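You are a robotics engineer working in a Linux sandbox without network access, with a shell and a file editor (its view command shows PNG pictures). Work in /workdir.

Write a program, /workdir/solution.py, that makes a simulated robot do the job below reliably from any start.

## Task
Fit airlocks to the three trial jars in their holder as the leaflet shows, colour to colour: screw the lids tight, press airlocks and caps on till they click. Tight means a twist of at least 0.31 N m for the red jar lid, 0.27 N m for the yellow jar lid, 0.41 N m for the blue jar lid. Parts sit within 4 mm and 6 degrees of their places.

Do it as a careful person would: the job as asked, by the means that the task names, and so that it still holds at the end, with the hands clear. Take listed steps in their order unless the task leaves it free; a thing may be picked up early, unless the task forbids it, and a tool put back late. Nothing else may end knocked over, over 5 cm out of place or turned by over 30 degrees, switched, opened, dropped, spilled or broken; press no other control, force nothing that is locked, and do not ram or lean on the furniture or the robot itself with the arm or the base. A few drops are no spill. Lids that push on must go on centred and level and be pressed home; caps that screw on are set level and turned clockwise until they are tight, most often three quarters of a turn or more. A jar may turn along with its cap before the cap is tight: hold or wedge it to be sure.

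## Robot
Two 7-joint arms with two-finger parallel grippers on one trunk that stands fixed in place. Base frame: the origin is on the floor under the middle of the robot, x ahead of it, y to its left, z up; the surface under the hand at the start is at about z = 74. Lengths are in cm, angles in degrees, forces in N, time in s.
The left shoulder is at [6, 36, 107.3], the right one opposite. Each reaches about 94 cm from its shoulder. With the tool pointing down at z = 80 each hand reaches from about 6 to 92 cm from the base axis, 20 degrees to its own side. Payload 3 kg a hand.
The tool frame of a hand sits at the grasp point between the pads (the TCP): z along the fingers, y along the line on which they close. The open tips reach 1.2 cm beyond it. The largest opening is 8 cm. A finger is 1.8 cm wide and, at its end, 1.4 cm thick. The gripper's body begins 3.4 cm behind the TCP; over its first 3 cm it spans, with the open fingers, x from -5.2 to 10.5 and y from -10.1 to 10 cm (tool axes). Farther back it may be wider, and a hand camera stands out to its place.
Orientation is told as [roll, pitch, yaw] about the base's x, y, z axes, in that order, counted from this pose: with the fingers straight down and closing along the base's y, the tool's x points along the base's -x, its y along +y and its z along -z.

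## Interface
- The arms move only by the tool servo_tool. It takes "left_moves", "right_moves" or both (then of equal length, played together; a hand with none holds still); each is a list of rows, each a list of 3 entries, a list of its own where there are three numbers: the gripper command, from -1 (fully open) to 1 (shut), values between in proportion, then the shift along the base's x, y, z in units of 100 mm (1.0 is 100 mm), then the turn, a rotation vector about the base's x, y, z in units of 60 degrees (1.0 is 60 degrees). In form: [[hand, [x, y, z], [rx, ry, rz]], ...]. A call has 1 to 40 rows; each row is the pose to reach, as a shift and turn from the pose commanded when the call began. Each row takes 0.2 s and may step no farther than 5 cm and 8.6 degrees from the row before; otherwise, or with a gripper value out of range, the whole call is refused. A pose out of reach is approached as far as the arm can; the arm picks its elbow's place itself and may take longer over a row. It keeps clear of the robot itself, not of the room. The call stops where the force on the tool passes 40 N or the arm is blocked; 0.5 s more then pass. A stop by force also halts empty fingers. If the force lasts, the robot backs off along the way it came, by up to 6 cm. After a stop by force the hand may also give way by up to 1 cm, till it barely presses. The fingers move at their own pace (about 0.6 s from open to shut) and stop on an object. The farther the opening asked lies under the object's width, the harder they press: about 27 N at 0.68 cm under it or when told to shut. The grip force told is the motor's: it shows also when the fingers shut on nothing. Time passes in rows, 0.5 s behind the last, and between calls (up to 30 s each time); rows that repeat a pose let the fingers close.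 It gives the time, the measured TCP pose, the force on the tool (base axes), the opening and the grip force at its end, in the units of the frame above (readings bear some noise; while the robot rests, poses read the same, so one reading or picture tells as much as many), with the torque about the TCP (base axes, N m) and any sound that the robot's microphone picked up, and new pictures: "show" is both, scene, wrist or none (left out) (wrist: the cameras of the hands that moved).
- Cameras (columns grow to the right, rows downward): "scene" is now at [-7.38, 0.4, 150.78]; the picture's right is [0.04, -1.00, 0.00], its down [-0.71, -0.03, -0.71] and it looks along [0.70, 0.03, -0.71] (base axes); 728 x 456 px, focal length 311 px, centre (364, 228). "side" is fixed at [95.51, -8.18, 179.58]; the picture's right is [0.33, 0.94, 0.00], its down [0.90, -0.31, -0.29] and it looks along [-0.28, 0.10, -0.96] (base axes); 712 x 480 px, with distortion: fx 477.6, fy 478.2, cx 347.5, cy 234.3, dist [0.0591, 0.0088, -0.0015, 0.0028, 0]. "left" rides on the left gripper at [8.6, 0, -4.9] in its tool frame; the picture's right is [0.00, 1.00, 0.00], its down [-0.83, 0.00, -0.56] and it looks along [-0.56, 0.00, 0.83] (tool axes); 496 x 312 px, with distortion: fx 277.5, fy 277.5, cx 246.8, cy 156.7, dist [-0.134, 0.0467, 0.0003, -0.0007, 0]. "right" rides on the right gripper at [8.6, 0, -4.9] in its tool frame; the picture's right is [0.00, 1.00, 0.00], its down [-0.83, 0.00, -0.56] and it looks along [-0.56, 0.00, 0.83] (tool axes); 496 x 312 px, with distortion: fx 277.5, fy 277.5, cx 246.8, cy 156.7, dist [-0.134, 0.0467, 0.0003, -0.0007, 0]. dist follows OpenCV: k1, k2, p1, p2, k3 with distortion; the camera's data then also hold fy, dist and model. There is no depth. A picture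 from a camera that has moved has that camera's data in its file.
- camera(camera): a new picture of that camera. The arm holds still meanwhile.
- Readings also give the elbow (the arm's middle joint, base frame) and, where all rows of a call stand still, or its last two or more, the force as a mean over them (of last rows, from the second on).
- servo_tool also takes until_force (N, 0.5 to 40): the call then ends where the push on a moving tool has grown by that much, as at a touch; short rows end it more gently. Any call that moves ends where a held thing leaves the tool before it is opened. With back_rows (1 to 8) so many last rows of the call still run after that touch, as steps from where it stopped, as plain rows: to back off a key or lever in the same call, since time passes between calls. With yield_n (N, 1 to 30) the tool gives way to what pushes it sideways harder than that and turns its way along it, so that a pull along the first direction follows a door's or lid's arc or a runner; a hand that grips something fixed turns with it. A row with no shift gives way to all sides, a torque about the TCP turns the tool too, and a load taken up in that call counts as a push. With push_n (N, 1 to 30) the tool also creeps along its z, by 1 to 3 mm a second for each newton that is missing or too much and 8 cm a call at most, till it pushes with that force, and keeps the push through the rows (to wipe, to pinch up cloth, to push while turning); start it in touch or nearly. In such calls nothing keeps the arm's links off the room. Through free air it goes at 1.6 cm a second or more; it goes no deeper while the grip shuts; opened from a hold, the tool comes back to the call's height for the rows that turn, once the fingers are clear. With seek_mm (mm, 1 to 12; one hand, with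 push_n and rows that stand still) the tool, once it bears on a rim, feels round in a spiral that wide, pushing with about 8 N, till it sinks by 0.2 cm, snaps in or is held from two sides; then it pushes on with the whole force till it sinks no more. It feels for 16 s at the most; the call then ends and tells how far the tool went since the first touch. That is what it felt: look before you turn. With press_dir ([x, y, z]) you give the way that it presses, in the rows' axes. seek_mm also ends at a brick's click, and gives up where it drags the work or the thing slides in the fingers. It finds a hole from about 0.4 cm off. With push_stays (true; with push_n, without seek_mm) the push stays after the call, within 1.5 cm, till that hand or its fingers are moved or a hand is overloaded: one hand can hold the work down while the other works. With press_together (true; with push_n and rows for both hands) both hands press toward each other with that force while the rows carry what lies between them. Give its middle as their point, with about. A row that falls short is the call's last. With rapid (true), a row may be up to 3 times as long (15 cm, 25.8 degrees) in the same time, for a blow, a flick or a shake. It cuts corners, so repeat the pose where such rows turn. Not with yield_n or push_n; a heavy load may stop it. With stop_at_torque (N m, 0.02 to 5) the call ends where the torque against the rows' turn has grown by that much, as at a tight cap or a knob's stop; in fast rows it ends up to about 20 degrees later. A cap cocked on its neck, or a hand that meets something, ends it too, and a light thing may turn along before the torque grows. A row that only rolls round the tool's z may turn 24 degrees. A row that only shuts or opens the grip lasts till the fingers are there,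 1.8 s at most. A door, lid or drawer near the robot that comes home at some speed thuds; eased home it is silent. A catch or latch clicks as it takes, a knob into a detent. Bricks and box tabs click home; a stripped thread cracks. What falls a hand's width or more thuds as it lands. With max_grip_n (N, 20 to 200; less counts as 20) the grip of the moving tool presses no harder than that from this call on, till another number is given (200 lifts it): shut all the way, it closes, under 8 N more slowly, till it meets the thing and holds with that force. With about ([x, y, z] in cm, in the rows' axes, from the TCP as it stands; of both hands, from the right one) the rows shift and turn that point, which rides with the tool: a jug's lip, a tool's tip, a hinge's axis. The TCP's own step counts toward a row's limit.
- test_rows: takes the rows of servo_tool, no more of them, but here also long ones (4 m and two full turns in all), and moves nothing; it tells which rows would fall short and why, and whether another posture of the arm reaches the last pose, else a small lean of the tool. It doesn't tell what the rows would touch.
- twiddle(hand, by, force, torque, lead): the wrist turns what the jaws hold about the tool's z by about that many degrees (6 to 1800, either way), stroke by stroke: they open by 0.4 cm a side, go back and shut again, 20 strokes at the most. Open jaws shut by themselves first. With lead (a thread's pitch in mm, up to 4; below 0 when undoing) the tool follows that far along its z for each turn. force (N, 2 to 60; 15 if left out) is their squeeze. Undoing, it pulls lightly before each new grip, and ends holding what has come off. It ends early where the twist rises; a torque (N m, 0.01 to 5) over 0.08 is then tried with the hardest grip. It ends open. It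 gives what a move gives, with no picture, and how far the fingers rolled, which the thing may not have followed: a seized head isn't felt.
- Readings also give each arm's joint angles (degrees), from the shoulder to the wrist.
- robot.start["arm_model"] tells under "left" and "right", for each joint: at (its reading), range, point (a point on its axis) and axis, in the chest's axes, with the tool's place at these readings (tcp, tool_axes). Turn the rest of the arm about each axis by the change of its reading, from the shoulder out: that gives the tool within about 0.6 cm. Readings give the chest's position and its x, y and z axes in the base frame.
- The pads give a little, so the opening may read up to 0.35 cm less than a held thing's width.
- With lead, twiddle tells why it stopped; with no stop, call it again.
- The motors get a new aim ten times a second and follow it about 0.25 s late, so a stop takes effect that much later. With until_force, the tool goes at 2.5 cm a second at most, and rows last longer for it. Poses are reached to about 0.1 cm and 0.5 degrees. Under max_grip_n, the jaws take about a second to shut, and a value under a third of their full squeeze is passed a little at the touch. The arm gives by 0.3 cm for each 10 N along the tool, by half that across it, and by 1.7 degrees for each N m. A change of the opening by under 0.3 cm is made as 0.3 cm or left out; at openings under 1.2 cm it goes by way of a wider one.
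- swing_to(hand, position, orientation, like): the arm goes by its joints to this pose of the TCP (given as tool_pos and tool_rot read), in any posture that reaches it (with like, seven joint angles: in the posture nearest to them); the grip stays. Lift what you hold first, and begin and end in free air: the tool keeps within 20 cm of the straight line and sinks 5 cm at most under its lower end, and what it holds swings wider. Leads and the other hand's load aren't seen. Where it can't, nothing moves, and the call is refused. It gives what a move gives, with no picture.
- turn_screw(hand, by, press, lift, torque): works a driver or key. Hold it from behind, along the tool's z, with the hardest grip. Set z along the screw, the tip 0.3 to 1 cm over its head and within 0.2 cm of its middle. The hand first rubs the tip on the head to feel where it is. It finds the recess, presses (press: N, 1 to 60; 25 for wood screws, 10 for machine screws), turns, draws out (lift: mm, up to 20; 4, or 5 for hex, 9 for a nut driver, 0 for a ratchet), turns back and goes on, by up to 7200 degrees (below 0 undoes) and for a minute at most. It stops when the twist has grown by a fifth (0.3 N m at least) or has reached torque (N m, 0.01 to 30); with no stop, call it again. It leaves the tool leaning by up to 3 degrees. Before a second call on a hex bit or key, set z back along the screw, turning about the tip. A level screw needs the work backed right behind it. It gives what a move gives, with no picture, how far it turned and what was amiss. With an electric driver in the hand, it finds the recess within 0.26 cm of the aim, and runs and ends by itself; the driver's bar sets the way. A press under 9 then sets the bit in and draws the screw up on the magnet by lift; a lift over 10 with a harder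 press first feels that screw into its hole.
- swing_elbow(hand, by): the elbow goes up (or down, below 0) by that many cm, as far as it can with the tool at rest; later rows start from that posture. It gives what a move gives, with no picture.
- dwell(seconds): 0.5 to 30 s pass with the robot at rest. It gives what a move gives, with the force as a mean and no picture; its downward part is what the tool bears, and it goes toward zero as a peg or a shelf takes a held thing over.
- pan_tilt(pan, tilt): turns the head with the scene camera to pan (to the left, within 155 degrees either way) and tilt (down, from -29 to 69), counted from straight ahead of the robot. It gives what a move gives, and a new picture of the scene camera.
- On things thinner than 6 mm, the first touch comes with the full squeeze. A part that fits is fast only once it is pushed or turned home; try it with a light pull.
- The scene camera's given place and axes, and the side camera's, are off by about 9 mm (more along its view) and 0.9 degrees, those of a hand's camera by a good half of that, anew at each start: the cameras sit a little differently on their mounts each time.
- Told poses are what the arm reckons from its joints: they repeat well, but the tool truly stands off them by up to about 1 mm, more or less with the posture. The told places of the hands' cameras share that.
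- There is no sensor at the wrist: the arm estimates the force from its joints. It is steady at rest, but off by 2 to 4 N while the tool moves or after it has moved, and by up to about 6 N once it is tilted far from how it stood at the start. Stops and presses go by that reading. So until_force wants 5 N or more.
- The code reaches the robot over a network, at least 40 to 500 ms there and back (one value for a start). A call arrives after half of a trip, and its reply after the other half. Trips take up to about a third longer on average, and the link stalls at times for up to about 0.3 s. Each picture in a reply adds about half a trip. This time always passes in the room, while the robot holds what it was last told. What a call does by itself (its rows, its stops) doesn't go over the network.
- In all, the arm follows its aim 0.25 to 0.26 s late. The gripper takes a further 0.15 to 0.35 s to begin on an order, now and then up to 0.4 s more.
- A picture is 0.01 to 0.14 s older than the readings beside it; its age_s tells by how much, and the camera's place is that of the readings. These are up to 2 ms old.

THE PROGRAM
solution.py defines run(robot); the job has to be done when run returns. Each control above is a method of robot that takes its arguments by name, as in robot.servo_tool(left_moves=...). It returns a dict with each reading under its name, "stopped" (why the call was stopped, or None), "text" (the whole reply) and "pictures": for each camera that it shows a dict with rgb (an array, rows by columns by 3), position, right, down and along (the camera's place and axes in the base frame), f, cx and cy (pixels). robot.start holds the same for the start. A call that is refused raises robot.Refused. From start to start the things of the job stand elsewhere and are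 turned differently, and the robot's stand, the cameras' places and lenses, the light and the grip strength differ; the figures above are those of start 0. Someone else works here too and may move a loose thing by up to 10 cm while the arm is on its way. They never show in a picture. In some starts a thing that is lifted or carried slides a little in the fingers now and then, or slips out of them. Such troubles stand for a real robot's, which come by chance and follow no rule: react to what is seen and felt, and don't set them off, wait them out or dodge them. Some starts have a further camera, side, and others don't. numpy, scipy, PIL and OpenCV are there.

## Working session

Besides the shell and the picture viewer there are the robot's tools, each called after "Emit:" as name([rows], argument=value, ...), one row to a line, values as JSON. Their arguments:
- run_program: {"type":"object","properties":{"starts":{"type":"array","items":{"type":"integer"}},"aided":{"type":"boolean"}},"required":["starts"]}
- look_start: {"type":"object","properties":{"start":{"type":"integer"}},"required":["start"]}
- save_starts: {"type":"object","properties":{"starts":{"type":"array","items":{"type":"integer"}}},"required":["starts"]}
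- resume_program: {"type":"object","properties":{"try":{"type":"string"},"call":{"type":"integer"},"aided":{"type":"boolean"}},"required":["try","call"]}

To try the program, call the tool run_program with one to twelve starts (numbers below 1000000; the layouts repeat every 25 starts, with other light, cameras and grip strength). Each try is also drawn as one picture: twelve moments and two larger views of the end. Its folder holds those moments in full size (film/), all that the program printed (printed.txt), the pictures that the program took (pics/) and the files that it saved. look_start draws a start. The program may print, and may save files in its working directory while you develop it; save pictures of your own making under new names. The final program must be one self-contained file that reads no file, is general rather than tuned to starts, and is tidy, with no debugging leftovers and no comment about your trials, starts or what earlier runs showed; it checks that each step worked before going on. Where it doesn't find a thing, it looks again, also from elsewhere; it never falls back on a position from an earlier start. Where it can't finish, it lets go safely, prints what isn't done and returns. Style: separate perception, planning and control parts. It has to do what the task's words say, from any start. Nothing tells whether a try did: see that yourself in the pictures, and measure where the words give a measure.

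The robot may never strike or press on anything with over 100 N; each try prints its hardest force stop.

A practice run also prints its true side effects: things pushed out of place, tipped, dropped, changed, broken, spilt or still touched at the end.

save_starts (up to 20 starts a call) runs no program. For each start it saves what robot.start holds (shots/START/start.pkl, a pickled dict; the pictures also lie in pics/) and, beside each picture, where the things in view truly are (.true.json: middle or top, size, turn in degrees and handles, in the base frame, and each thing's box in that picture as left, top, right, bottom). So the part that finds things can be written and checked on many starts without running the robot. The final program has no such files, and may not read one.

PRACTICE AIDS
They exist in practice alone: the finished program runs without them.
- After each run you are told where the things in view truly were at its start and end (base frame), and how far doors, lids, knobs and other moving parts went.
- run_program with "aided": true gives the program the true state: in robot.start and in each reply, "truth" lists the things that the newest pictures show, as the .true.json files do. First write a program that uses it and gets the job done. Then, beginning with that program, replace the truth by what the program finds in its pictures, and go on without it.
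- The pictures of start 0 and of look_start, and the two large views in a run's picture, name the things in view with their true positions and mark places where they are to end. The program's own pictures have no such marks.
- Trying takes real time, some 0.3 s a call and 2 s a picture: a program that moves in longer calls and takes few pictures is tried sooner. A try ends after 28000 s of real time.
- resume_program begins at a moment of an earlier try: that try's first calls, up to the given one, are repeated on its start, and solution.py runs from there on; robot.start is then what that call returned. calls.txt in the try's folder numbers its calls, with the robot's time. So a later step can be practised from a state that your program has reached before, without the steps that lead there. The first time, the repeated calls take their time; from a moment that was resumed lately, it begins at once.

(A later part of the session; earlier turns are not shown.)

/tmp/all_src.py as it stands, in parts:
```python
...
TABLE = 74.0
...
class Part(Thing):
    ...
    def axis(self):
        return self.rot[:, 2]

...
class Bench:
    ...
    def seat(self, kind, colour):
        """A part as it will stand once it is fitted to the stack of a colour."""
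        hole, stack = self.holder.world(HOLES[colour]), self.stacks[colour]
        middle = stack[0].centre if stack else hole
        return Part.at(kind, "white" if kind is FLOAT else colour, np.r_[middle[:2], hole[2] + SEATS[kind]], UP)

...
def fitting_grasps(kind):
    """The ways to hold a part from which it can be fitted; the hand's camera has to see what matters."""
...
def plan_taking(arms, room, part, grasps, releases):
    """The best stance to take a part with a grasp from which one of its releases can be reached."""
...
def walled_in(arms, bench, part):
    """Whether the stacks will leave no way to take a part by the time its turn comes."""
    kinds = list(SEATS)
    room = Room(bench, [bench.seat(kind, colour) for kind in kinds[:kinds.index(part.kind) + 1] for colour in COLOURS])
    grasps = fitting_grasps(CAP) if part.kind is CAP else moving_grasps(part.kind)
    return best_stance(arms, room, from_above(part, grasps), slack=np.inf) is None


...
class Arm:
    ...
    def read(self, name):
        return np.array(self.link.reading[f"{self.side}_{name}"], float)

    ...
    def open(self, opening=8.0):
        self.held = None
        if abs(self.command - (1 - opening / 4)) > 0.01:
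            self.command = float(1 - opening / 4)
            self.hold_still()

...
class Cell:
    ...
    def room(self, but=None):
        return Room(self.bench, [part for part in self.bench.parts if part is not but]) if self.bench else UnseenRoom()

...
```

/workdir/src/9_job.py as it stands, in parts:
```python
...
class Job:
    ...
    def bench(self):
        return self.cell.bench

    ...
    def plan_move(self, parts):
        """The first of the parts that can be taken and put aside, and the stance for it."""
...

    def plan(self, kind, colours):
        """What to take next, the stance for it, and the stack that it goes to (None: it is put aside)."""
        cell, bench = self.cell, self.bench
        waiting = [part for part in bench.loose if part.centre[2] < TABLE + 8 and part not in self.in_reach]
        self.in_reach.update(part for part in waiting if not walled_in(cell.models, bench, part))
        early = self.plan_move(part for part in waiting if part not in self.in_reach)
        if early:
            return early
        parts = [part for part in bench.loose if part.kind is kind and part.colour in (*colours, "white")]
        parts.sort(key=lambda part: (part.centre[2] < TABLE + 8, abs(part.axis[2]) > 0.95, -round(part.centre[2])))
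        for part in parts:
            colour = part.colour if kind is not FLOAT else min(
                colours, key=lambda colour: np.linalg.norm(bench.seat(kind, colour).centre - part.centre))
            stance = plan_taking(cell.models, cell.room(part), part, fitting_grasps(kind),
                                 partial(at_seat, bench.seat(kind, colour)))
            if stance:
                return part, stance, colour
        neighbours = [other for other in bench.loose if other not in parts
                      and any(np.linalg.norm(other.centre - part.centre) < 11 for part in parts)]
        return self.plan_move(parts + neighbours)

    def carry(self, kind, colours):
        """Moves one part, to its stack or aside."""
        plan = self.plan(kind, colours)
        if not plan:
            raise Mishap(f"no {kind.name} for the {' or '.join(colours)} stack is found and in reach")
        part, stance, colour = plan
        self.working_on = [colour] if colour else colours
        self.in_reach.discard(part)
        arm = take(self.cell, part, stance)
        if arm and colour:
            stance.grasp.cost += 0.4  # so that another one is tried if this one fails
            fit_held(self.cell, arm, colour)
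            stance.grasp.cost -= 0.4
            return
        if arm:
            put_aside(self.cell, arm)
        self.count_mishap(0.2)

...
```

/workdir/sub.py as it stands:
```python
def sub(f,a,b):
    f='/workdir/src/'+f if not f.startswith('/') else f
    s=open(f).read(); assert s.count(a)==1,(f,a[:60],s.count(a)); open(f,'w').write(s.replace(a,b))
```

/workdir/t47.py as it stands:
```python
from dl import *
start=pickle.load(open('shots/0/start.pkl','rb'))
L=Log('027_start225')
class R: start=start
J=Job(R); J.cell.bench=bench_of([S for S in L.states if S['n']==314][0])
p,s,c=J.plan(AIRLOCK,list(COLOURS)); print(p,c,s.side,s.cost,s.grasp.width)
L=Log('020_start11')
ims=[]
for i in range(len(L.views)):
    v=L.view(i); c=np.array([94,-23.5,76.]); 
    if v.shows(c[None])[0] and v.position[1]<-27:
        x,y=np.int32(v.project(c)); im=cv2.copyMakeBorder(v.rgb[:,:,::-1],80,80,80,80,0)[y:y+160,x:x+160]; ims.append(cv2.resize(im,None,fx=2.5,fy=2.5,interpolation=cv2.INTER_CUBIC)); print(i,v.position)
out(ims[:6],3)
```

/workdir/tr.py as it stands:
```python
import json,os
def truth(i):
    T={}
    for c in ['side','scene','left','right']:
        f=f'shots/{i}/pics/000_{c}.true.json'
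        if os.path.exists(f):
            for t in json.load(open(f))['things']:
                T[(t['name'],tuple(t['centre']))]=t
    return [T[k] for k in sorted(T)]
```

```bash
cd /workdir; for r in 019 021 023 025 026 027; do echo "== $r: $(ls -d runs/${r}_* | wc -l)"; grep -H "PRINT" runs/${r}_*/dev.txt | grep -v "stack: done" | sed 's#runs/##; s#/dev.txt:\[[0-9]* # #; s#w[0-9]*\] PRINT##' | cut -c5-110 | awk '!s[$1 $3 $4 $5 $6 $7]++'; done
```

```text
== 019: 8
start102 592s  the blue airlock isn't where it was
start102 1166s  the red cap isn't where it was
start102 1230s  blue stack: not done: float, cap
start103 96s  the red cap isn't where it was
start103 337s  the yellow jar doesn't go into its seat
start103 1412s  the right hand fell short: None
start103 1412s  DEV CAP [3, 0, 3]
start104 668s  the blue airlock isn't where it was
start104 717s  the right hand fell short: None
start105 76s  the holder, the mat, the rack and the leaflet weren't all made out
start105 411s  the blue lid isn't where it was
start107 342s  the red lid doesn't go into its seat
start107 660s  the hand met something on its way to the red jar
start107 995s  the red jar can't be fitted as it is held
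start107 1907s  DEV CAP [0, 3, 3]
start108 228s  the yellow jar doesn't go into its seat
start108 1102s  the red airlock slipped out of the left hand
start108 1397s  the right hand fell short: None
start108 1499s  the red airlock isn't where it was
start108 1844s  DEV CAP [3, 4, 4]
start110 376s  the red jar isn't where it was
start110 1460s  blue stack: not done: float, cap
start112 500s  the yellow jar doesn't go into its seat
start112 1249s  the yellow jar can't be fitted as it is held
start112 2109s  DEV CAP [1, 0, 1]
== 021: 10
start101 314s  the blue lid slipped out of the left hand
start101 822s  the white float isn't where it was
start101 1018s  the right hand fell short: None
start101 1260s  no airlock for the yellow stack is found and in reach
start101 1521s  the yellow airlock isn't where it was
start101 1774s  DEV CAP [5, 3, 6]
start106 578s  the blue airlock slipped out of the right hand
start106 698s  the yellow airlock isn't where it was
start114 581s  the red airlock isn't where it was
start115 316s  the blue lid doesn't take its thread
start115 700s  the red lid doesn't take its thread
start115 926s  the yellow lid doesn't take its thread
start115 1523s  DEV CAP [2, 1, 2]
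start117 298s  the left jaws stopped at 3.47 cm instead of 5.50 cm
start117 734s  the yellow airlock slipped out of the right hand
start119 296s  the blue lid slipped out of the left hand
start119 604s  the red airlock slipped out of the right hand
start119 823s  the white float can't be fitted as it is held
start119 1103s  no float for the red stack is found and in reach
start120 529s  the red airlock doesn't click
start125 642s  the blue airlock isn't where it was
start125 704s  the right hand fell short: None
start125 1029s  the left hand fell short: None
start125 1739s  the yellow airlock slipped out of the right hand
start125 1739s  DEV CAP [3, 3, 3]
start133 688s  the red airlock slipped out of the right hand
== 023: 10
start126 904s  the yellow cap isn't where it was
start127 210s  the red lid isn't where it was
start127 584s  the blue airlock isn't where it was
start127 680s  the right hand fell short: None
start149 104s  the red cap isn't where it was
start175 734s  the yellow airlock slipped out of the right hand
== 025: 10
start129 526s  the red airlock slipped out of the right hand
start129 609s  the blue airlock slipped out of the right hand
start138 166s  the blue jar isn't where it was
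start139 164s  the red jar isn't where it was
start144 171s  the blue jar slipped out of the left hand
start145 544s  the red airlock doesn't click
start145 892s  the red airlock isn't where it was
start145 1317s  DEV CAP [3, 4, 4]
== 026: 10
start200 112s  the red cap isn't where it was
start200 549s  the hand met something on its way to the blue airlock
start218 171s  the red jar isn't where it was
start219 98s  the red cap isn't where it was
start220 575s  no clear way for the right hand to [ 81. -29.  80.]
start223 264s  the red lid isn't where it was
== 027: 10
start225 227s  the red jar isn't where it was
start225 767s  no airlock for the blue stack is found and in reach
start225 1794s  blue stack: not done: airlock, float, cap
start228 127s  the red jar isn't where it was
```

```bash
cd /workdir; export OMP_NUM_THREADS=1 OPENBLAS_NUM_THREADS=1
(python3 mock.py 1 0 1 2 5 9 12 > /tmp/m1.txt 2>&1 &) ; python3 mock.py 1 13 14 16 20 21 23 24 > /tmp/m2.txt 2>&1; sleep 20; cat /tmp/m1.txt /tmp/m2.txt | cut -c1-300
```

```text
0 1 49s plan 42s calls 333 STAGE cap(12,-15) 0.5 | STAGE float(20,-17) 2.3 | STAGE jar(27,27) 2.2 | STAGE airlock(30,-32) 4.5 w6.1 skew
1 1 56s plan 49s calls 335 STAGE jar(28,32) 1.7 | STAGE airlock(20,4) 2.3 w6.5 | STAGE airlock(28,-29) 3.2 w6.5 | STAGE cap(6,-19) 0.2
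2 1 61s plan 54s calls 344 STAGE cap(11,-10) 0.5 | STAGE jar(11,1) 0.9 | STAGE airlock(18,-9) 1.0 | STAGE airlock(10,-25) 2.7 w6.1 | STAGE airlock(17,-26) 3.1 w6.5
5 1 44s plan 37s calls 314 STAGE lid(-11,28) 0.8 | STAGE airlock(17,-17) 1.8 w6.5 | STAGE airlock(8,-29) 0.8
9 1 46s plan 40s calls 300 STAGE cap(13,11) 0.9 | STAGE airlock(18,-13) 1.6
13 1 36s plan 30s calls 302 STAGE cap(9,-9) 0.5 | STAGE airlock(20,-18) 2.3 w6.1
14 1 69s plan 62s calls 339 STAGE cap(10,14) 2.1 | STAGE airlock(11,-19) 3.1 w6.5 | STAGE airlock(10,-25) 2.5 w6.1 | STAGE airlock(29,-32) 2.9 w6.5 | STAGE float(20,-25) 1.2
16 1 34s plan 29s calls 286 STAGE cap(17,4) 2.9
20 1 24s plan 18s calls 292 STAGE cap(15,-14) 0.6
21 1 50s plan 44s calls 301 STAGE airlock(17,0) 2.8 | STAGE cap(14,-8) 1.0
23 1 38s plan 32s calls 308 STAGE cap(-4,-34) 0.8 | STAGE cap(14,-8) 1.1
24 1 35s plan 29s calls 322 STAGE cap(12,-5) 0.7 | STAGE airlock(14,-15) 1.3 | STAGE float(20,-22) 0.8
```

```bash
cd /workdir; export OMP_NUM_THREADS=1 OPENBLAS_NUM_THREADS=1; python3 - <<'E'
s=open('src/9_job.py').read()
a=s.index('    def plan(self, kind, colours):'); b=s.index('    def carry(self')
s=s[:a]+'''    def plan_fit(self, parts, colours):
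        """The first of the parts that can be taken and fitted, the stance for it, and the stack that it goes to."""
        for part in parts:
            seats = {colour: self.bench.seat(part.kind, colour) for colour in colours if part.colour in (colour, "white")}
            colour = min(seats, key=lambda colour: np.linalg.norm(seats[colour].centre - part.centre))
            stance = plan_taking(self.cell.models, self.cell.room(part), part, fitting_grasps(part.kind),
                                 partial(at_seat, seats[colour]))
            if stance:
                return part, stance, colour
        return None

    def endangered(self):
        """The parts on the bench that the growing stacks would wall in."""
        parts = [part for part in self.bench.loose if part.centre[2] < TABLE + 8 and part not in self.in_reach]
        self.in_reach.update(part for part in parts if not walled_in(self.cell.models, self.bench, part))
        return [part for part in parts if part not in self.in_reach]

    def plan(self, kind, colours):
        """What to take next, the stance for it, and the stack that it goes to (None: it is put aside)."""
        due = [part for part in self.bench.loose if part.kind is kind and part.colour in (*colours, "white")]
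        due.sort(key=lambda part: (part.centre[2] < TABLE + 8, abs(part.axis[2]) > 0.95, -round(part.centre[2])))
        endangered = self.endangered()
        urgent = [part for part in due if part in endangered]
        neighbours = [other for other in self.bench.loose if other not in due
                      and any(np.linalg.norm(other.centre - part.centre) < 11 for part in due)]
        return (self.plan_move(part for part in endangered if part not in due)
                or self.plan_fit(urgent, colours) or self.plan_move(urgent)
                or self.plan_fit(due, colours) or self.plan_move(due + neighbours))

'''+s[b:]
open('src/9_job.py','w').write(s)
from sub import sub
sub('9_job.py','''            seats = {colour: self.bench.seat(part.kind, colour) for colour in colours if part.colour in (colour, "white")}
''','''            seats = {c: self.bench.seat(part.kind, c) for c in colours if part.colour in (c, "white")}
''')
sub('9_job.py','''            colour = min(seats, key=lambda colour: np.linalg.norm(seats[colour].centre - part.centre))''','''            colour = min(seats, key=lambda c: np.linalg.norm(seats[c].centre - part.centre))''')
E
python3 t47.py | head -1; (python3 mock.py 1 10 17 > /tmp/m1.txt 2>&1 &) ; python3 mock.py 1 2 19 > /tmp/m2.txt 2>&1; cat /tmp/m1.txt /tmp/m2.txt | cut -c1-300; ./build.sh dev; rm -rf src_028; cp -r src src_028
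```

```text
blue airlock None left 2.241596625591736 6.5
10 1 60s plan 53s calls 328 STAGE cap(11,-9) 0.4 | STAGE airlock(10,-26) 2.3 w6.1 | STAGE float(20,-1) 1.7
17 1 63s plan 57s calls 303 STAGE airlock(9,-28) 2.3 w6.1 | STAGE airlock(21,-20) 2.4 w6.1 | short right [ -66.    9.   55.  161.  -29.   16. -208.] travel
2 1 57s plan 51s calls 330 STAGE cap(11,-10) 0.5 | STAGE airlock(18,-9) 1.0 | STAGE airlock(10,-25) 2.7 w6.1 | STAGE airlock(17,-26) 3.1 w6.5
19 1 81s plan 74s calls 321 STAGE cap(9,-5) 0.4 | STAGE airlock(18,-25) 2.9 w6.1 | STAGE airlock(20,-10) 2.5 w6.5
2241 solution.py
```

Emit:
run_program(starts=[235,237,238,239,240,241,242,243,244,250])

```text
start 235: the program ran to its end; ended at 936 s after 517 calls; force stops 0; side effects: none; picture: runs/028_start235/film.png
truly, at the start (base frame, cm): red trial jar middle [70.6, 12.9, 80.4], turned 96.0 degrees; white float middle [78.7, 5.0, 75.0], turned 87.0 degrees; yellow trial jar middle [75.2, 48.7, 76.8], turned 5.0 degrees; white float middle [64.5, -19.0, 76.6], turned -90.0 degrees; blue trial jar middle [71.5, 22.4, 80.4], turned 132.0 degrees; white float middle [80.3, -18.5, 75.1], turned 88.0 degrees; red jar lid middle [63.0, 41.0, 75.7], turned 93.0 degrees; red airlock middle [69.3, -20.2, 76.6], turned -168.0 degrees; red airlock cap middle [69.8, -3.4, 75.6], turned 135.0 degrees; yellow jar lid middle [63.5, 26.0, 75.9], turned -90.0 degrees; yellow airlock middle [73.0, -25.0, 79.3], turned -90.0 degrees; yellow airlock cap middle [48.2, -6.9, 74.6], turned -154.0 degrees; blue jar lid middle [53.4, 36.6, 75.9], turned 114.0 degrees; blue airlock middle [78.2, -9.3, 76.5], turned -13.0 degrees; blue airlock cap middle [57.3, -27.0, 75.6], turned -115.0 degrees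; jar holder middle [59.0, 6.0, 76.8], turned -90.0 degrees
truly, at the end (base frame, cm): red trial jar middle [59.8, 15.4, 81.4], turned -99.0 degrees; white float middle [59.7, 15.7, 90.8], turned -38.0 degrees; yellow trial jar middle [59.6, 6.1, 81.4], turned 48.0 degrees; white float middle [59.8, 6.0, 90.8], turned 67.0 degrees; blue trial jar middle [59.8, -3.6, 81.4], turned 97.0 degrees; white float middle [59.7, -3.7, 90.8], turned -88.0 degrees; red jar lid middle [59.8, 15.4, 86.6], turned -166.0 degrees; red airlock middle [59.8, 15.4, 89.6], turned 51.0 degrees; red airlock cap middle [59.8, 15.4, 93.2], turned -171.0 degrees; yellow jar lid middle [59.6, 6.1, 86.6], turned -172.0 degrees; yellow airlock middle [59.6, 6.1, 89.6], turned -38.0 degrees; yellow airlock cap middle [59.6, 6.1, 93.2], turned -13.0 degrees; blue jar lid middle [59.8, -3.6, 86.6], turned 153.0 degrees; blue airlock middle [59.8, -3.6, 89.6], turned -44.0 degrees; blue airlock cap middle [59.8, -3.6, 93.2], turned 155.0 degrees; straining cloth middle [62.0, -45.1, 76.0], its own corners [[58.6, -39.5, 74.1], [57.1, -49.5, 74.1], [64.2, -53.0, 74.1], [67.8, -35.5, 74.1]], 29% lying open
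the white float isn't where it was
the red cap slipped out of the left hand
red stack: done
yellow stack: done
blue stack: done

start 237: the program ran to its end; ended at 1080 s after 566 calls; force stops 0; side effects: none; picture: runs/028_start237/film.png
truly, at the start (base frame, cm): red trial jar middle [72.5, 2.0, 80.4], turned -90.0 degrees; white float middle [68.6, -21.1, 76.6], turned 41.0 degrees; yellow trial jar middle [85.8, 23.1, 76.8], turned 94.0 degrees; white float middle [64.5, -34.0, 76.6], turned -90.0 degrees; blue trial jar middle [70.0, 11.0, 80.4], turned 20.0 degrees; white float middle [78.7, -32.3, 75.0], turned -89.0 degrees; red jar lid middle [61.7, 25.6, 75.8], turned -144.0 degrees; red airlock middle [73.0, -34.0, 79.3], turned -90.0 degrees; red airlock cap middle [75.9, -18.4, 75.6], turned 59.0 degrees; yellow jar lid middle [72.7, -8.4, 75.9], turned -58.0 degrees; yellow airlock middle [73.0, -40.0, 79.3], turned -90.0 degrees; yellow airlock cap middle [50.3, -16.3, 75.3], turned 80.0 degrees; blue jar lid middle [49.4, 19.1, 75.6], turned 83.0 degrees; blue airlock middle [73.0, -28.0, 79.3], turned -90.0 degrees; blue airlock cap middle [56.2, -48.0, 74.6], turned -100.0 degrees; jar holder middle [59.0, -9.0, 76.8], turned -90.0 degrees
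truly, at the end (base frame, cm): red trial jar middle [59.7, 0.4, 81.4], turned -170.0 degrees; white float middle [59.9, -9.1, 90.8], turned -4.0 degrees; yellow trial jar middle [59.8, -8.9, 81.4], turned 24.0 degrees; white float middle [59.7, 0.4, 90.8], turned -15.0 degrees; blue trial jar middle [59.7, -18.5, 81.4], turned 1.0 degrees; white float middle [59.8, -18.6, 90.8], turned 37.0 degrees; red jar lid middle [59.7, 0.4, 86.6], turned 135.0 degrees; red airlock middle [59.7, 0.4, 89.6], turned -23.0 degrees; red airlock cap middle [59.7, 0.4, 93.2], turned 119.0 degrees; yellow jar lid middle [59.8, -8.9, 86.6], turned -52.0 degrees; yellow airlock middle [59.8, -8.9, 89.6], turned -15.0 degrees; yellow airlock cap middle [59.8, -8.9, 93.2], turned 56.0 degrees; blue jar lid middle [59.7, -18.5, 86.6], turned 56.0 degrees; blue airlock middle [59.7, -18.5, 89.6], turned 0.0 degrees; blue airlock cap middle [59.7, -18.5, 93.2], turned 132.0 degrees; straining cloth middle [61.8, -59.9, 75.9], its own corners [[58.4, -53.7, 74.1], [57.0, -64.4, 74.1], [64.2, -68.0, 74.1], [68.0, -50.4, 74.1]], 30% lying open
the yellow jar doesn't go into its seat
red stack: done
yellow stack: done
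blue stack: done

start 238: the program ran to its end; ended at 1014 s after 543 calls; force stops 0; side effects: none; picture: runs/028_start238/film.png
truly, at the start (base frame, cm): red trial jar middle [77.9, -3.5, 80.4], turned 162.0 degrees; white float middle [77.5, -12.2, 76.6], turned 134.0 degrees; yellow trial jar middle [85.4, 24.5, 79.4], turned -140.0 degrees; white float middle [73.2, -31.1, 76.6], turned 24.0 degrees; blue trial jar middle [79.5, 9.6, 80.4], turned 7.0 degrees; white float middle [84.2, -41.0, 75.0], turned 93.0 degrees; red jar lid middle [68.5, 20.0, 75.9], turned -90.0 degrees; red airlock middle [78.0, -34.0, 79.3], turned -90.0 degrees; red airlock cap middle [73.2, -17.6, 75.6], turned -55.0 degrees; yellow jar lid middle [68.5, 11.0, 75.9], turned -90.0 degrees; yellow airlock middle [76.1, -51.9, 75.7], turned 81.0 degrees; yellow airlock cap middle [64.5, -36.0, 75.6], turned -25.0 degrees; blue jar lid middle [59.7, 23.9, 75.9], turned -1.0 degrees; blue airlock middle [84.2, -26.5, 75.6], turned -1.0 degrees; blue airlock cap middle [68.0, -47.9, 74.6], turned 96.0 degrees; jar holder middle [64.0, -9.0, 76.8], turned -90.0 degrees
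truly, at the end (base frame, cm): red trial jar middle [64.9, 0.4, 81.4], turned -157.0 degrees; white float middle [64.9, 0.5, 90.8], turned 148.0 degrees; yellow trial jar middle [64.9, -9.2, 81.4], turned -159.0 degrees; white float middle [64.9, -9.1, 90.8], turned -94.0 degrees; blue trial jar middle [64.7, -18.7, 81.4], turned -59.0 degrees; white float middle [64.4, -18.8, 90.8], turned -163.0 degrees; red jar lid middle [64.9, 0.4, 86.6], turned 80.0 degrees; red airlock middle [64.9, 0.4, 89.6], turned -83.0 degrees; red airlock cap middle [64.9, 0.4, 93.2], turned -70.0 degrees; yellow jar lid middle [64.9, -9.2, 86.6], turned -177.0 degrees; yellow airlock middle [64.9, -9.2, 89.6], turned -115.0 degrees; yellow airlock cap middle [64.9, -9.2, 93.2], turned 66.0 degrees; blue jar lid middle [64.7, -18.7, 86.6], turned 178.0 degrees; blue airlock middle [64.7, -18.7, 89.6], turned 150.0 degrees; blue airlock cap middle [64.7, -18.7, 93.2], turned 54.0 degrees; straining cloth middle [67.0, -60.1, 76.0], its own corners [[63.6, -54.5, 74.1], [62.1, -64.5, 74.1], [69.2, -68.0, 74.1], [72.8, -50.5, 74.1]], 29% lying open
the red lid slipped out of the left hand
the white float slipped out of the right hand
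the white float slipped out of the right hand
red stack: done
yellow stack: done
blue stack: done

start 239: the program ran to its end; ended at 1135 s after 556 calls; force stops 0; side effects: none; picture: runs/028_start239/film.png
truly, at the start (base frame, cm): red trial jar middle [78.3, 2.7, 80.4], turned -139.0 degrees; white float middle [73.4, -10.6, 76.6], turned 75.0 degrees; yellow trial jar middle [78.5, 45.1, 76.8], turned 1.0 degrees; white float middle [73.4, -31.9, 76.6], turned 27.0 degrees; blue trial jar middle [77.5, 21.0, 80.4], turned -90.0 degrees; white float middle [83.9, -23.6, 75.0], turned 87.0 degrees; red jar lid middle [68.0, 33.9, 75.9], turned -178.0 degrees; red airlock middle [73.6, -23.9, 76.6], turned -179.0 degrees; red airlock cap middle [74.3, 14.8, 75.6], turned -97.0 degrees; yellow jar lid middle [68.5, 21.0, 75.9], turned -90.0 degrees; yellow airlock middle [92.7, -31.0, 75.7], turned -13.0 degrees; yellow airlock cap middle [61.5, -21.0, 75.6], turned 83.0 degrees; blue jar lid middle [53.4, 29.1, 75.5], turned -47.0 degrees; blue airlock middle [74.6, -17.6, 76.6], turned -17.0 degrees; blue airlock cap middle [67.9, -31.9, 75.6], turned 110.0 degrees; jar holder middle [64.0, 1.0, 76.8], turned -90.0 degrees
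truly, at the end (base frame, cm): red trial jar middle [64.9, 10.4, 81.4], turned -84.0 degrees; white float middle [65.0, 1.0, 90.8], turned 30.0 degrees; yellow trial jar middle [64.9, 1.0, 81.4], turned 63.0 degrees; white float middle [65.1, 10.4, 90.8], turned -175.0 degrees; blue trial jar middle [65.0, -8.4, 81.4], turned 39.0 degrees; white float middle [64.7, -8.5, 90.8], turned 141.0 degrees; red jar lid middle [64.9, 10.4, 86.6], turned -10.0 degrees; red airlock middle [64.9, 10.4, 89.6], turned -61.0 degrees; red airlock cap middle [64.9, 10.4, 93.2], turned -68.0 degrees; yellow jar lid middle [64.9, 1.0, 86.6], turned -170.0 degrees; yellow airlock middle [64.9, 1.0, 89.6], turned -167.0 degrees; yellow airlock cap middle [64.9, 1.0, 93.2], turned 144.0 degrees; blue jar lid middle [65.0, -8.4, 86.6], turned 152.0 degrees; blue airlock middle [65.0, -8.4, 89.6], turned -156.0 degrees; blue airlock cap middle [65.0, -8.4, 93.3], turned -48.0 degrees; straining cloth middle [67.0, -50.1, 76.0], its own corners [[63.6, -44.5, 74.1], [62.1, -54.5, 74.1], [69.2, -58.0, 74.1], [72.8, -40.5, 74.1]], 29% lying open
the blue jar slipped out of the left hand
red stack: done
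yellow stack: done
blue stack: done

start 240: the program ran to its end; ended at 845 s after 496 calls; force stops 0; side effects: none; picture: runs/028_start240/film.png
truly, at the start (base frame, cm): red trial jar middle [74.8, 12.9, 80.4], turned 37.0 degrees; white float middle [84.1, -12.0, 75.0], turned 91.0 degrees; yellow trial jar middle [79.6, 44.0, 76.8], turned 174.0 degrees; white float middle [73.1, -21.1, 76.6], turned -141.0 degrees; blue trial jar middle [77.5, 21.0, 80.4], turned -90.0 degrees; white float middle [71.8, -31.9, 76.6], turned 122.0 degrees; red jar lid middle [66.9, 33.8, 75.9], turned 161.0 degrees; red airlock middle [81.5, -22.7, 76.6], turned 132.0 degrees; red airlock cap middle [76.3, -10.7, 75.6], turned -131.0 degrees; yellow jar lid middle [68.5, 21.0, 75.9], turned -90.0 degrees; yellow airlock middle [78.0, -30.0, 79.3], turned -90.0 degrees; yellow airlock cap middle [64.7, -19.4, 75.6], turned 159.0 degrees; blue jar lid middle [57.3, 33.9, 75.8], turned -100.0 degrees; blue airlock middle [79.1, 4.0, 76.6], turned -175.0 degrees; blue airlock cap middle [49.9, -4.1, 74.6], turned 125.0 degrees; jar holder middle [64.0, 1.0, 76.8], turned -90.0 degrees
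truly, at the end (base frame, cm): red trial jar middle [64.7, 10.5, 81.4], turned -13.0 degrees; white float middle [64.6, -8.6, 90.8], turned 48.0 degrees; yellow trial jar middle [64.7, 0.9, 81.4], turned -129.0 degrees; white float middle [64.7, 0.9, 90.8], turned 24.0 degrees; blue trial jar middle [64.9, -8.6, 81.4], turned -133.0 degrees; white float middle [64.8, 10.5, 90.8], turned -50.0 degrees; red jar lid middle [64.7, 10.5, 86.6], turned 94.0 degrees; red airlock middle [64.7, 10.5, 89.6], turned 167.0 degrees; red airlock cap middle [64.7, 10.5, 93.2], turned 57.0 degrees; yellow jar lid middle [64.7, 0.9, 86.6], turned -176.0 degrees; yellow airlock middle [64.7, 0.9, 89.6], turned -23.0 degrees; yellow airlock cap middle [64.7, 0.9, 93.2], turned -114.0 degrees; blue jar lid middle [64.9, -8.6, 86.6], turned 123.0 degrees; blue airlock middle [64.9, -8.6, 89.6], turned 65.0 degrees; blue airlock cap middle [64.9, -8.6, 93.2], turned -3.0 degrees
red stack: done
yellow stack: done
blue stack: done

start 241: the program ran to its end; ended at 832 s after 473 calls; force stops 1, the hardest at 45 N; side effects: none; picture: runs/028_start241/film.png
truly, at the start (base frame, cm): red trial jar middle [72.5, 7.0, 80.4], turned -90.0 degrees; white float middle [71.2, -19.6, 76.6], turned 114.0 degrees; yellow trial jar middle [80.1, 39.5, 76.8], turned 176.0 degrees; white float middle [68.0, -26.8, 76.6], turned -160.0 degrees; blue trial jar middle [72.5, 16.0, 80.4], turned -90.0 degrees; white float middle [65.5, -35.7, 76.6], turned -62.0 degrees; red jar lid middle [64.2, 26.3, 75.9], turned 39.0 degrees; red airlock middle [73.0, -29.0, 79.3], turned -90.0 degrees; red airlock cap middle [76.2, 0.1, 75.6], turned -87.0 degrees; yellow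 jar lid middle [63.5, 16.0, 75.9], turned -90.0 degrees; yellow airlock middle [73.0, -35.0, 79.3], turned -90.0 degrees; yellow airlock cap middle [55.8, -43.1, 74.6], turned 166.0 degrees; blue jar lid middle [54.7, 24.3, 75.9], turned -75.0 degrees; blue airlock middle [72.0, -9.4, 76.6], turned -156.0 degrees; blue airlock cap middle [59.0, -32.3, 75.6], turned 140.0 degrees; jar holder middle [59.0, -4.0, 76.8], turned -90.0 degrees
truly, at the end (base frame, cm): red trial jar middle [59.7, 5.7, 81.4], turned 92.0 degrees; white float middle [59.6, -13.3, 90.8], turned 39.0 degrees; yellow trial jar middle [59.9, -4.1, 81.4], turned 154.0 degrees; white float middle [59.9, -4.2, 90.8], turned -10.0 degrees; blue trial jar middle [59.7, -13.3, 81.4], turned 116.0 degrees; white float middle [59.6, 5.6, 90.8], turned 5.0 degrees; red jar lid middle [59.7, 5.7, 86.6], turned -42.0 degrees; red airlock middle [59.7, 5.7, 89.6], turned -52.0 degrees; red airlock cap middle [59.7, 5.7, 93.2], turned -140.0 degrees; yellow jar lid middle [59.9, -4.1, 86.6], turned -171.0 degrees; yellow airlock middle [59.9, -4.1, 89.6], turned -23.0 degrees; yellow airlock cap middle [59.9, -4.1, 93.2], turned 76.0 degrees; blue jar lid middle [59.7, -13.3, 86.6], turned 120.0 degrees; blue airlock middle [59.7, -13.3, 89.6], turned -65.0 degrees; blue airlock cap middle [59.7, -13.3, 93.2], turned -10.0 degrees; straining cloth middle [62.0, -55.1, 76.0], its own corners [[58.6, -49.5, 74.1], [57.1, -59.5, 74.1], [64.2, -63.0, 74.1], [67.8, -45.5, 74.1]], 29% lying open
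the left arm's swing fell short: stopped (right hand): the force on the tool passed its limit at 45 N (the readings are from after the stop) (hand on the other arm); the commanded pose is now the measured one
red stack: done
yellow stack: done
blue stack: done

start 242: the program ran to its end; ended at 884 s after 442 calls; force stops 0; side effects: none; picture: runs/028_start242/film.png
truly, at the start (base frame, cm): red trial jar middle [71.4, 9.2, 80.4], turned -106.0 degrees; white float middle [71.7, -14.8, 76.6], turned -90.0 degrees; yellow trial jar middle [76.1, 34.3, 80.4], turned 65.0 degrees; white float middle [64.5, -24.0, 76.6], turned -90.0 degrees; blue trial jar middle [73.4, 22.4, 80.4], turned 110.0 degrees; white float middle [64.6, -36.7, 75.0], turned 178.0 degrees; red jar lid middle [62.4, 35.7, 75.8], turned -150.0 degrees; red airlock middle [79.9, -25.5, 75.6], turned -12.0 degrees; red airlock cap middle [62.8, -18.7, 75.6], turned -65.0 degrees; yellow jar lid middle [63.5, 21.0, 75.9], turned -90.0 degrees; yellow airlock middle [68.2, -27.3, 76.7], turned -173.0 degrees; yellow airlock cap middle [42.4, -38.7, 74.6], turned -100.0 degrees; blue jar lid middle [50.6, 31.5, 75.9], turned 16.0 degrees; blue airlock middle [79.8, -18.7, 75.6], turned -5.0 degrees; blue airlock cap middle [59.7, -24.9, 75.6], turned -179.0 degrees; jar holder middle [59.0, 1.0, 76.8], turned -90.0 degrees
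truly, at the end (base frame, cm): red trial jar middle [59.9, 10.3, 81.4], turned 78.0 degrees; white float middle [59.9, 10.2, 90.8], turned -174.0 degrees; yellow trial jar middle [60.0, 0.8, 81.4], turned -76.0 degrees; white float middle [60.0, 0.9, 90.8], turned -15.0 degrees; blue trial jar middle [59.9, -8.7, 81.4], turned 76.0 degrees; white float middle [59.9, -8.7, 90.8], turned 97.0 degrees; red jar lid middle [59.9, 10.3, 86.6], turned 144.0 degrees; red airlock middle [59.9, 10.3, 89.6], turned -82.0 degrees; red airlock cap middle [59.9, 10.3, 93.2], turned -117.0 degrees; yellow jar lid middle [60.0, 0.8, 86.6], turned -123.0 degrees; yellow airlock middle [60.0, 0.8, 89.6], turned -93.0 degrees; yellow airlock cap middle [60.0, 0.8, 93.2], turned 79.0 degrees; blue jar lid middle [59.9, -8.7, 86.6], turned -152.0 degrees; blue airlock middle [59.9, -8.7, 89.6], turned 74.0 degrees; blue airlock cap middle [59.9, -8.7, 93.2], turned 141.0 degrees; straining cloth middle [62.0, -50.1, 76.0], its own corners [[58.6, -44.5, 74.1], [57.1, -54.5, 74.1], [64.2, -58.0, 74.1], [67.8, -40.5, 74.1]], 29% lying open
red stack: done
yellow stack: done
blue stack: done

start 243: the program ran to its end; ended at 1017 s after 470 calls; force stops 0; side effects: none; picture: runs/028_start243/film.png
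truly, at the start (base frame, cm): red trial jar middle [72.5, 17.0, 80.4], turned -90.0 degrees; white float middle [68.7, 1.4, 76.6], turned -112.0 degrees; yellow trial jar middle [79.3, 42.3, 79.4], turned 32.0 degrees; white float middle [64.5, -19.0, 76.6], turned -90.0 degrees; blue trial jar middle [75.7, 7.7, 80.4], turned 59.0 degrees; white float middle [64.5, -25.0, 76.6], turned -90.0 degrees; red jar lid middle [63.5, 35.0, 75.9], turned -90.0 degrees; red airlock middle [79.1, -17.5, 75.7], turned 5.0 degrees; red airlock cap middle [70.3, -5.5, 75.6], turned -119.0 degrees; yellow jar lid middle [69.0, 25.9, 75.9], turned -59.0 degrees; yellow airlock middle [69.2, -26.3, 76.6], turned -148.0 degrees; yellow airlock cap middle [46.1, 1.4, 74.6], turned 5.0 degrees; blue jar lid middle [59.6, 42.7, 75.4], turned -91.0 degrees; blue airlock middle [69.8, -12.8, 76.7], turned 1.0 degrees; blue airlock cap middle [58.9, -28.6, 75.4], turned 106.0 degrees; jar holder middle [59.0, 6.0, 76.8], turned -90.0 degrees
truly, at the end (base frame, cm): red trial jar middle [59.9, 15.4, 81.4], turned -154.0 degrees; white float middle [60.0, 15.4, 90.8], turned -105.0 degrees; yellow trial jar middle [59.9, 5.8, 81.4], turned 5.0 degrees; white float middle [59.8, -3.6, 90.8], turned 120.0 degrees; blue trial jar middle [59.7, -3.7, 81.4], turned -111.0 degrees; white float middle [59.8, 5.7, 90.8], turned -128.0 degrees; red jar lid middle [59.9, 15.4, 86.6], turned 147.0 degrees; red airlock middle [59.9, 15.4, 89.6], turned 143.0 degrees; red airlock cap middle [59.9, 15.4, 93.2], turned -112.0 degrees; yellow jar lid middle [59.9, 5.8, 86.6], turned -47.0 degrees; yellow airlock middle [59.9, 5.8, 89.6], turned -39.0 degrees; yellow airlock cap middle [59.9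, 5.8, 93.2], turned 147.0 degrees; blue jar lid middle [59.7, -3.7, 86.6], turned -169.0 degrees; blue airlock middle [59.7, -3.7, 89.6], turned -106.0 degrees; blue airlock cap middle [59.7, -3.7, 93.2], turned 3.0 degrees; straining cloth middle [62.0, -45.1, 76.0], its own corners [[58.6, -39.5, 74.1], [57.1, -49.5, 74.1], [64.2, -53.0, 74.1], [67.8, -35.5, 74.1]], 29% lying open
red stack: done
yellow stack: done
blue stack: done

start 244: the program ran to its end; ended at 1094 s after 500 calls; force stops 0; side effects: none; picture: runs/028_start244/film.png
truly, at the start (base frame, cm): red trial jar middle [72.5, 17.0, 80.4], turned -90.0 degrees; white float middle [72.1, 8.6, 76.6], turned 143.0 degrees; yellow trial jar middle [80.7, 34.8, 79.4], turned 27.0 degrees; white float middle [67.8, -17.3, 76.6], turned 64.0 degrees; blue trial jar middle [75.0, 26.1, 80.4], turned -89.0 degrees; white float middle [67.6, -23.9, 76.6], turned -29.0 degrees; red jar lid middle [63.3, 36.8, 75.9], turned -30.0 degrees; red airlock middle [76.8, -19.2, 76.6], turned -118.0 degrees; red airlock cap middle [67.9, 0.7, 75.6], turned -179.0 degrees; yellow jar lid middle [63.5, 26.0, 75.9], turned -90.0 degrees; yellow airlock middle [72.8, -35.6, 75.7], turned 83.0 degrees; yellow airlock cap middle [59.5, -23.7, 75.6], turned -16.0 degrees; blue jar lid middle [54.5, 36.4, 75.9], turned -14.0 degrees; blue airlock middle [79.5, -4.4, 75.9], turned 22.0 degrees; blue airlock cap middle [43.4, -7.3, 74.6], turned 173.0 degrees; straining cloth middle [62.0, -45.1, 76.0], its own corners [[58.6, -39.5, 74.1], [57.1, -49.5, 74.1], [64.2, -53.0, 74.1], [67.8, -35.5, 74.1]], 29% lying open
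truly, at the end (base frame, cm): red trial jar middle [60.0, 15.7, 81.4], turned -18.0 degrees; white float middle [60.0, 15.7, 90.8], turned -114.0 degrees; yellow trial jar middle [59.9, 6.2, 81.4], turned 0.0 degrees; white float middle [59.8, -3.2, 90.8], turned 49.0 degrees; blue trial jar middle [59.7, -3.3, 81.4], turned 103.0 degrees; white float middle [59.8, 6.1, 90.8], turned -150.0 degrees; red jar lid middle [60.0, 15.7, 86.6], turned -60.0 degrees; red airlock middle [60.0, 15.7, 89.6], turned 171.0 degrees; red airlock cap middle [60.0, 15.7, 93.2], turned 54.0 degrees; yellow jar lid middle [59.9, 6.2, 86.6], turned 63.0 degrees; yellow airlock middle [59.9, 6.2, 89.6], turned -151.0 degrees; yellow airlock cap middle [59.9, 6.2, 93.2], turned 170.0 degrees; blue jar lid middle [59.7, -3.3, 86.6], turned 0.0 degrees; blue airlock middle [59.7, -3.3, 89.6], turned -72.0 degrees; blue airlock cap middle [59.7, -3.3, 93.2], turned 135.0 degrees; straining cloth middle [62.0, -45.1, 76.0], its own corners [[58.6, -39.5, 74.1], [57.1, -49.5, 74.1], [64.2, -53.0, 74.1], [67.8, -35.5, 74.1]], 29% lying open
the left jaws stopped at 0.00 cm instead of 5.50 cm
red stack: done
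yellow stack: done
blue stack: done

start 250: the program ran to its end; ended at 1420 s after 687 calls; force stops 1, the hardest at 55 N; side effects: none; picture: runs/028_start250/film.png
truly, at the start (base frame, cm): red trial jar middle [73.8, 16.3, 80.4], turned 172.0 degrees; white float middle [84.0, -11.3, 75.1], turned -92.0 degrees; yellow trial jar middle [90.6, 33.3, 76.7], turned -91.0 degrees; white float middle [76.6, -30.6, 75.1], turned 2.0 degrees; blue trial jar middle [77.5, 26.0, 80.4], turned -90.0 degrees; white float middle [72.1, -22.7, 76.6], turned 26.0 degrees; red jar lid middle [68.5, 37.9, 75.9], turned -17.0 degrees; red airlock middle [78.0, -19.0, 79.3], turned -90.0 degrees; red airlock cap middle [75.7, -9.3, 75.6], turned 15.0 degrees; yellow jar lid middle [68.5, 26.0, 75.9], turned -90.0 degrees; yellow airlock middle [94.2, -26.4, 75.7], turned -5.0 degrees; yellow airlock cap middle [62.8, -12.4, 75.6], turned 103.0 degrees; blue jar lid middle [55.6, 34.6, 75.9], turned 12.0 degrees; blue airlock middle [83.0, 5.1, 76.3], turned 15.0 degrees; blue airlock cap middle [50.5, -2.9, 74.6], turned 40.0 degrees; straining cloth middle [67.0, -45.1, 76.0], its own corners [[63.6, -39.5, 74.1], [62.1, -49.5, 74.1], [69.2, -53.0, 74.1], [72.8, -35.5, 74.1]], 29% lying open
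truly, at the end (base frame, cm): red trial jar middle [64.7, 15.4, 81.4], turned -6.0 degrees; white float middle [65.0, -3.7, 90.8], turned -9.0 degrees; yellow trial jar middle [64.7, 5.9, 81.4], turned -51.0 degrees; white float middle [64.5, 6.0, 90.8], turned 89.0 degrees; blue trial jar middle [64.8, -3.6, 81.4], turned 3.0 degrees; white float middle [64.8, 15.2, 90.8], turned -44.0 degrees; red jar lid middle [64.7, 15.4, 86.6], turned -77.0 degrees; red airlock middle [64.7, 15.4, 89.6], turned -83.0 degrees; red airlock cap middle [64.7, 15.4, 93.2], turned -94.0 degrees; yellow jar lid middle [64.7, 5.9, 86.6], turned -161.0 degrees; yellow airlock middle [64.7, 5.9, 89.6], turned -76.0 degrees; yellow airlock cap middle [64.7, 5.9, 93.2], turned 73.0 degrees; blue jar lid middle [64.8, -3.6, 86.6], turned -163.0 degrees; blue airlock middle [64.8, -3.6, 89.6], turned -63.0 degrees; blue airlock cap middle [64.8, -3.6, 93.2], turned 10.0 degrees
the yellow jar slipped out of the left hand
the left arm's swing fell short: stopped (left hand): the force on the tool passed its limit at 55 N (the readings are from after the stop); the commanded pose is now the measured one
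red stack: done
yellow stack: done
blue stack: done
```

```bash
cd /workdir; for s in 241 250; do echo == $s; grep -B7 -A3 "fell short" runs/028_start$s/dev.txt | cut -c1-230; done; echo == 237; grep -B26 -A8 "doesn't go" runs/028_start237/dev.txt | cut -c1-170; echo == 244;  grep -B4 -A6 "jaws stopped" runs/028_start244/dev.txt | cut -c1-200
```

```text
== 241
[206 372s w798]   tw 0.54 -0.85 [-1.3, 1.7, 0.0]
[207 373s w802]   tw 1.06 -1.32 [-2.5, 2.9, -0.9]
[212 380s w820]  base v39 red/2 r0.87 [59.74  5.55] moved [0.06 0.14]
[212 380s w820] TIGHTEN yellow
[217 391s w835]  base v40 yellow/2 r0.79 [59.8  -4.11] moved [0.04 0.03]
[218 394s w839] stopped swing_to stopped (right hand): the force on the tool passed its limit at 45 N (the readings are from after the stop) (hand on the other arm); the commanded pose is now t
[218 394s w839] swing posture differs [  71.   29.  -13.  130. -117.   74.  -16.] [53.5, 9.0, -8.8, 137.4, -103.4, 60.9, -10.3]
[218 394s w839] PRINT the left arm's swing fell short: stopped (right hand): the force on the tool passed its limit at 45 N (the readings are from after the stop) (hand on the other arm); the commanded pose is now the measured one
[260 463s w954]  fitted v41+17 red lid r0.93 at [59.65  5.64 86.58] t0.0 moved [-0.08  0.06 -0.02]
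[260 463s w955]  review red airlock r0.29 at [57.32  4.21 89.38] t87.6
[260 463s w955]  fitted v41+17 yellow lid r0.92 at [59.77 -4.1  86.6 ] t0.0 moved [-0.02 -0.02 -0.  ]
== 250
[393 811s w1455]  way 0.1s free 3.0 n2
[399 823s w1469]  rest v68 yellow airlock r0.80 at [48.65 25.34 75.65] t90.0 moved [-0.22  0.28  0.  ] 0
[401 826s w1472]   feel 10 short 0.05 [46.2  25.32 75.65] F [ 1.8 -1.1  0. ] None
[402 828s w1474]   shut 3.12/3.30 F35.9
[404 832s w1484] REFUSED swing_to was refused: it found no way there; nothing moved {'position': array([ 65.,   6., 106.]), 'like': array([  96.,   24.,  -69.,  121., -128.,   29., -199.])} left [-111.1, 43.6, 134.2, 143.7, -38.4,
[406 838s w1496] stopped swing_to stopped (left hand): the force on the tool passed its limit at 55 N (the readings are from after the stop); the commanded pose is now the measured one
[406 838s w1496] swing posture differs [  96.   24.  -69.  121. -128.   29. -199.] [-3.1, 31.7, 28.7, 132.3, -80.5, 44.4, -173.9]
[406 838s w1496] PRINT the left arm's swing fell short: stopped (left hand): the force on the tool passed its limit at 55 N (the readings are from after the stop); the commanded pose is now the measured one
[408 840s w1501]  held v69 yellow airlock r0.73 at [51.33 16.21 77.92] t57.8 moved [0. 0. 0.] 0.0 w3.15
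[412 850s w1523]   feel 6 short 0.82 [69.43 33.03 76.98] F [ 0.3 -0.1  0.4] yellow airlock r0.73 at [71.88 33.05 76.97] t90.1
[437 896s w1584]  way 0.0s free 3.0 n2
== 237
[90 199s w298]   feel 10 short 0.04 [81.72 22.78 77.06] F [ 0.4  1.5 -0.1] None
[91 201s w302]   shut 5.56/5.60 F38.6
[93 203s w307]  held v26 yellow jar r0.92 at [85.87 23.12 79.83] t90.3 moved [-0.02 -0.01 -0.  ] 0.3 w5.56
[93 203s w307]  way 0.1s free 3.0 n2
[98 217s w335]   feel 6 short 0.52 [70.05 20.92 78.08] F [-2.1 -0.2  1.1] yellow jar r0.92 at [67.09 17.96 77.82] t89.9
[100 219s w340] PLAN 0.7s yellow jar -> yellow right cost 1.57 open 7.2 w5.6 off [0.  0.  2.8] slant 75 lean 17
[103 225s w347]  way 0.0s free 3.0 n2
[107 234s w356]  rest v27 yellow jar r0.76 at [67.09 17.86 77.8 ] t90.0 moved [ 0.01 -0.09 -0.  ] 0
[109 238s w359]   feel 10 short 0.07 [65.15 15.9  77.76] F [-1.3 -2.1 -0.5] None
[110 240s w363]   shut 5.50/5.60 F37.5
[115 250s w382]  held v28 yellow jar r0.66 at [59.93 -8.98 85.46] t1.4 moved [-0.91  0.02  0.41] 1.6 w5.49
[117 252s w389]  held v29 yellow jar r0.64 at [59.83 -9.05 86.48] t0.3 moved [ 0. -0. -0.] 0.3 w5.49
[119 256s w397]   feel 7 short 2.00 [59.62 -9.04 86.84] F [-1.4 -1.9 -0.3] yellow jar r0.64 at [59.86 -9.05 83.1 ] t0.1
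[122 260s w406]   feel 7 short 1.78 [59.91 -8.98 86.62] F [-0.8 -1.5 -1.1] yellow jar r0.64 at [60.16 -8.99 82.88] t0.2
[125 264s w417]   feel 7 short 1.96 [59.42 -9.06 86.8 ] F [-1.5 -2.5  1.3] yellow jar r0.64 at [59.63 -9.07 83.05] t0.3
[128 268s w426]   feel 7 short 1.89 [59.79 -8.81 86.73] F [-1.8 -0.8 -1.2] yellow jar r0.64 at [60.03 -8.82 82.99] t0.1
[131 272s w434]   feel 7 short 1.93 [59.48 -9.23 86.77] F [-1.8 -1.9 -0.6] yellow jar r0.64 at [59.73 -9.24 83.03] t0.2
[134 277s w441]   feel 7 short 1.87 [59.48 -8.86 86.71] F [-0.9 -1.3 -1.9] yellow jar r0.64 at [59.69 -8.87 82.96] t0.3
[137 281s w450]   feel 7 short 1.83 [59.73 -9.21 86.67] F [-0.3 -3.1  0.7] yellow jar r0.64 at [59.98 -9.19 82.93] t0.5
[141 285s w457]  held v30 yellow jar r0.49 at [59.79 -8.98 86.5 ] t1.0 moved [0.02 0.01 0.02] 0.8 w5.46
[143 289s w465]   feel 7 short 1.75 [60.02 -9.04 86.57] F [-0.7 -2.6 -0.6] yellow jar r0.49 at [60.32 -9.1  82.84] t0.1
[146 293s w475]   feel 7 short 1.88 [59.11 -8.96 86.71] F [-0.7 -1.6  0.7] yellow jar r0.49 at [59.41 -9.01 82.98] t0.1
[149 298s w485]   feel 7 short 1.84 [59.77 -8.69 86.66] F [-1.9 -4.3  0. ] yellow jar r0.49 at [60.07 -8.75 82.93] t0.1
[152 302s w495]   feel 7 short 1.82 [59.34 -9.35 86.65] F [-2.6 -2.2 -1.8] yellow jar r0.49 at [59.64 -9.41 82.92] t0.2
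[155 306s w505]   feel 7 short 1.88 [59.36 -8.63 86.7 ] F [-1.3 -2.9  0.5] yellow jar r0.49 at [59.63 -8.7  82.97] t0.4
[158 311s w513]   feel 7 short 1.74 [59.78 -9.34 86.57] F [-0.8 -2.2  1.3] yellow jar r0.49 at [60.09 -9.37 82.84] t0.5
[160 313s w520] PRINT the yellow jar doesn't go into its seat
[163 316s w528]  held v31 yellow jar r0.48 at [59.9  -9.02 89.61] t1.9 moved [ 0.08 -0.    0.13] 2.0 w5.46
[167 329s w554]   feel 6 short 0.05 [64.5  15.33 77.86] F [ 0.   0.  -0.7] yellow jar r0.48 at [67.06 17.95 77.3 ] t90.1
[170 333s w561]  way 0.0s free 3.0 n2
[174 340s w570]  way 0.0s free 3.0 n2
[212 409s w678]  fitted v32+17 red jar r0.68 at [59.72  0.39 81.41] t0.2 moved [0.02 0.03 0.01]
[212 409s w678]  review red lid r0.22 at [59.85 -0.04 86.33] t13.5
[212 409s w679]  review yellow jar r0.30 at [59.61 -9.57 83.49] t6.9
[212 409s w679]  fitted v32+17 blue jar r0.65 at [ 59.7  -18.68  81.42] t0.0 moved [0.1  0.03 0.02]
== 244
[163 363s w593]  base v34 red/2 r0.90 [60.04 15.43] moved [ 0.19 -0.08]
[163 363s w593] PLAN 0.2s yellow lid -> yellow left cost 0.17 open 7.1 w5.5 off [0.   0.   0.45] slant 0 lean 0
[168 373s w604]  rest v35 yellow lid r0.92 at [63.5  26.1  75.95] t0.0 moved [-0.03  0.05 -0.  ] 0
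[170 376s w610]   feel 10 short 0.07 [63.46 26.04 76.41] F [ 0.1  1.5 -0.4] None
[173 382s w614] PRINT the left jaws stopped at 0.00 cm instead of 5.50 cm
[183 407s w646] find_parts 0s v36..39 1/1 
      yellow lid r0.88 at [72.7  28.81 75.95] t0.0
[183 407s w647] PLAN 0.7s yellow lid -> yellow left cost 0.15 open 7.1 w5.5 off [0.   0.   0.45] slant 0 lean 0
[187 416s w657]  rest v40 yellow lid r0.90 at [72.73 28.79 75.95] t0.0 moved [ 0.03 -0.01  0.  ] 0
[189 419s w661]   feel 10 short 0.05 [72.78 28.78 76.39] F [ 1.5 -0.1  0.3] None
[190 421s w664]   shut 5.38/5.50 F25.8
```

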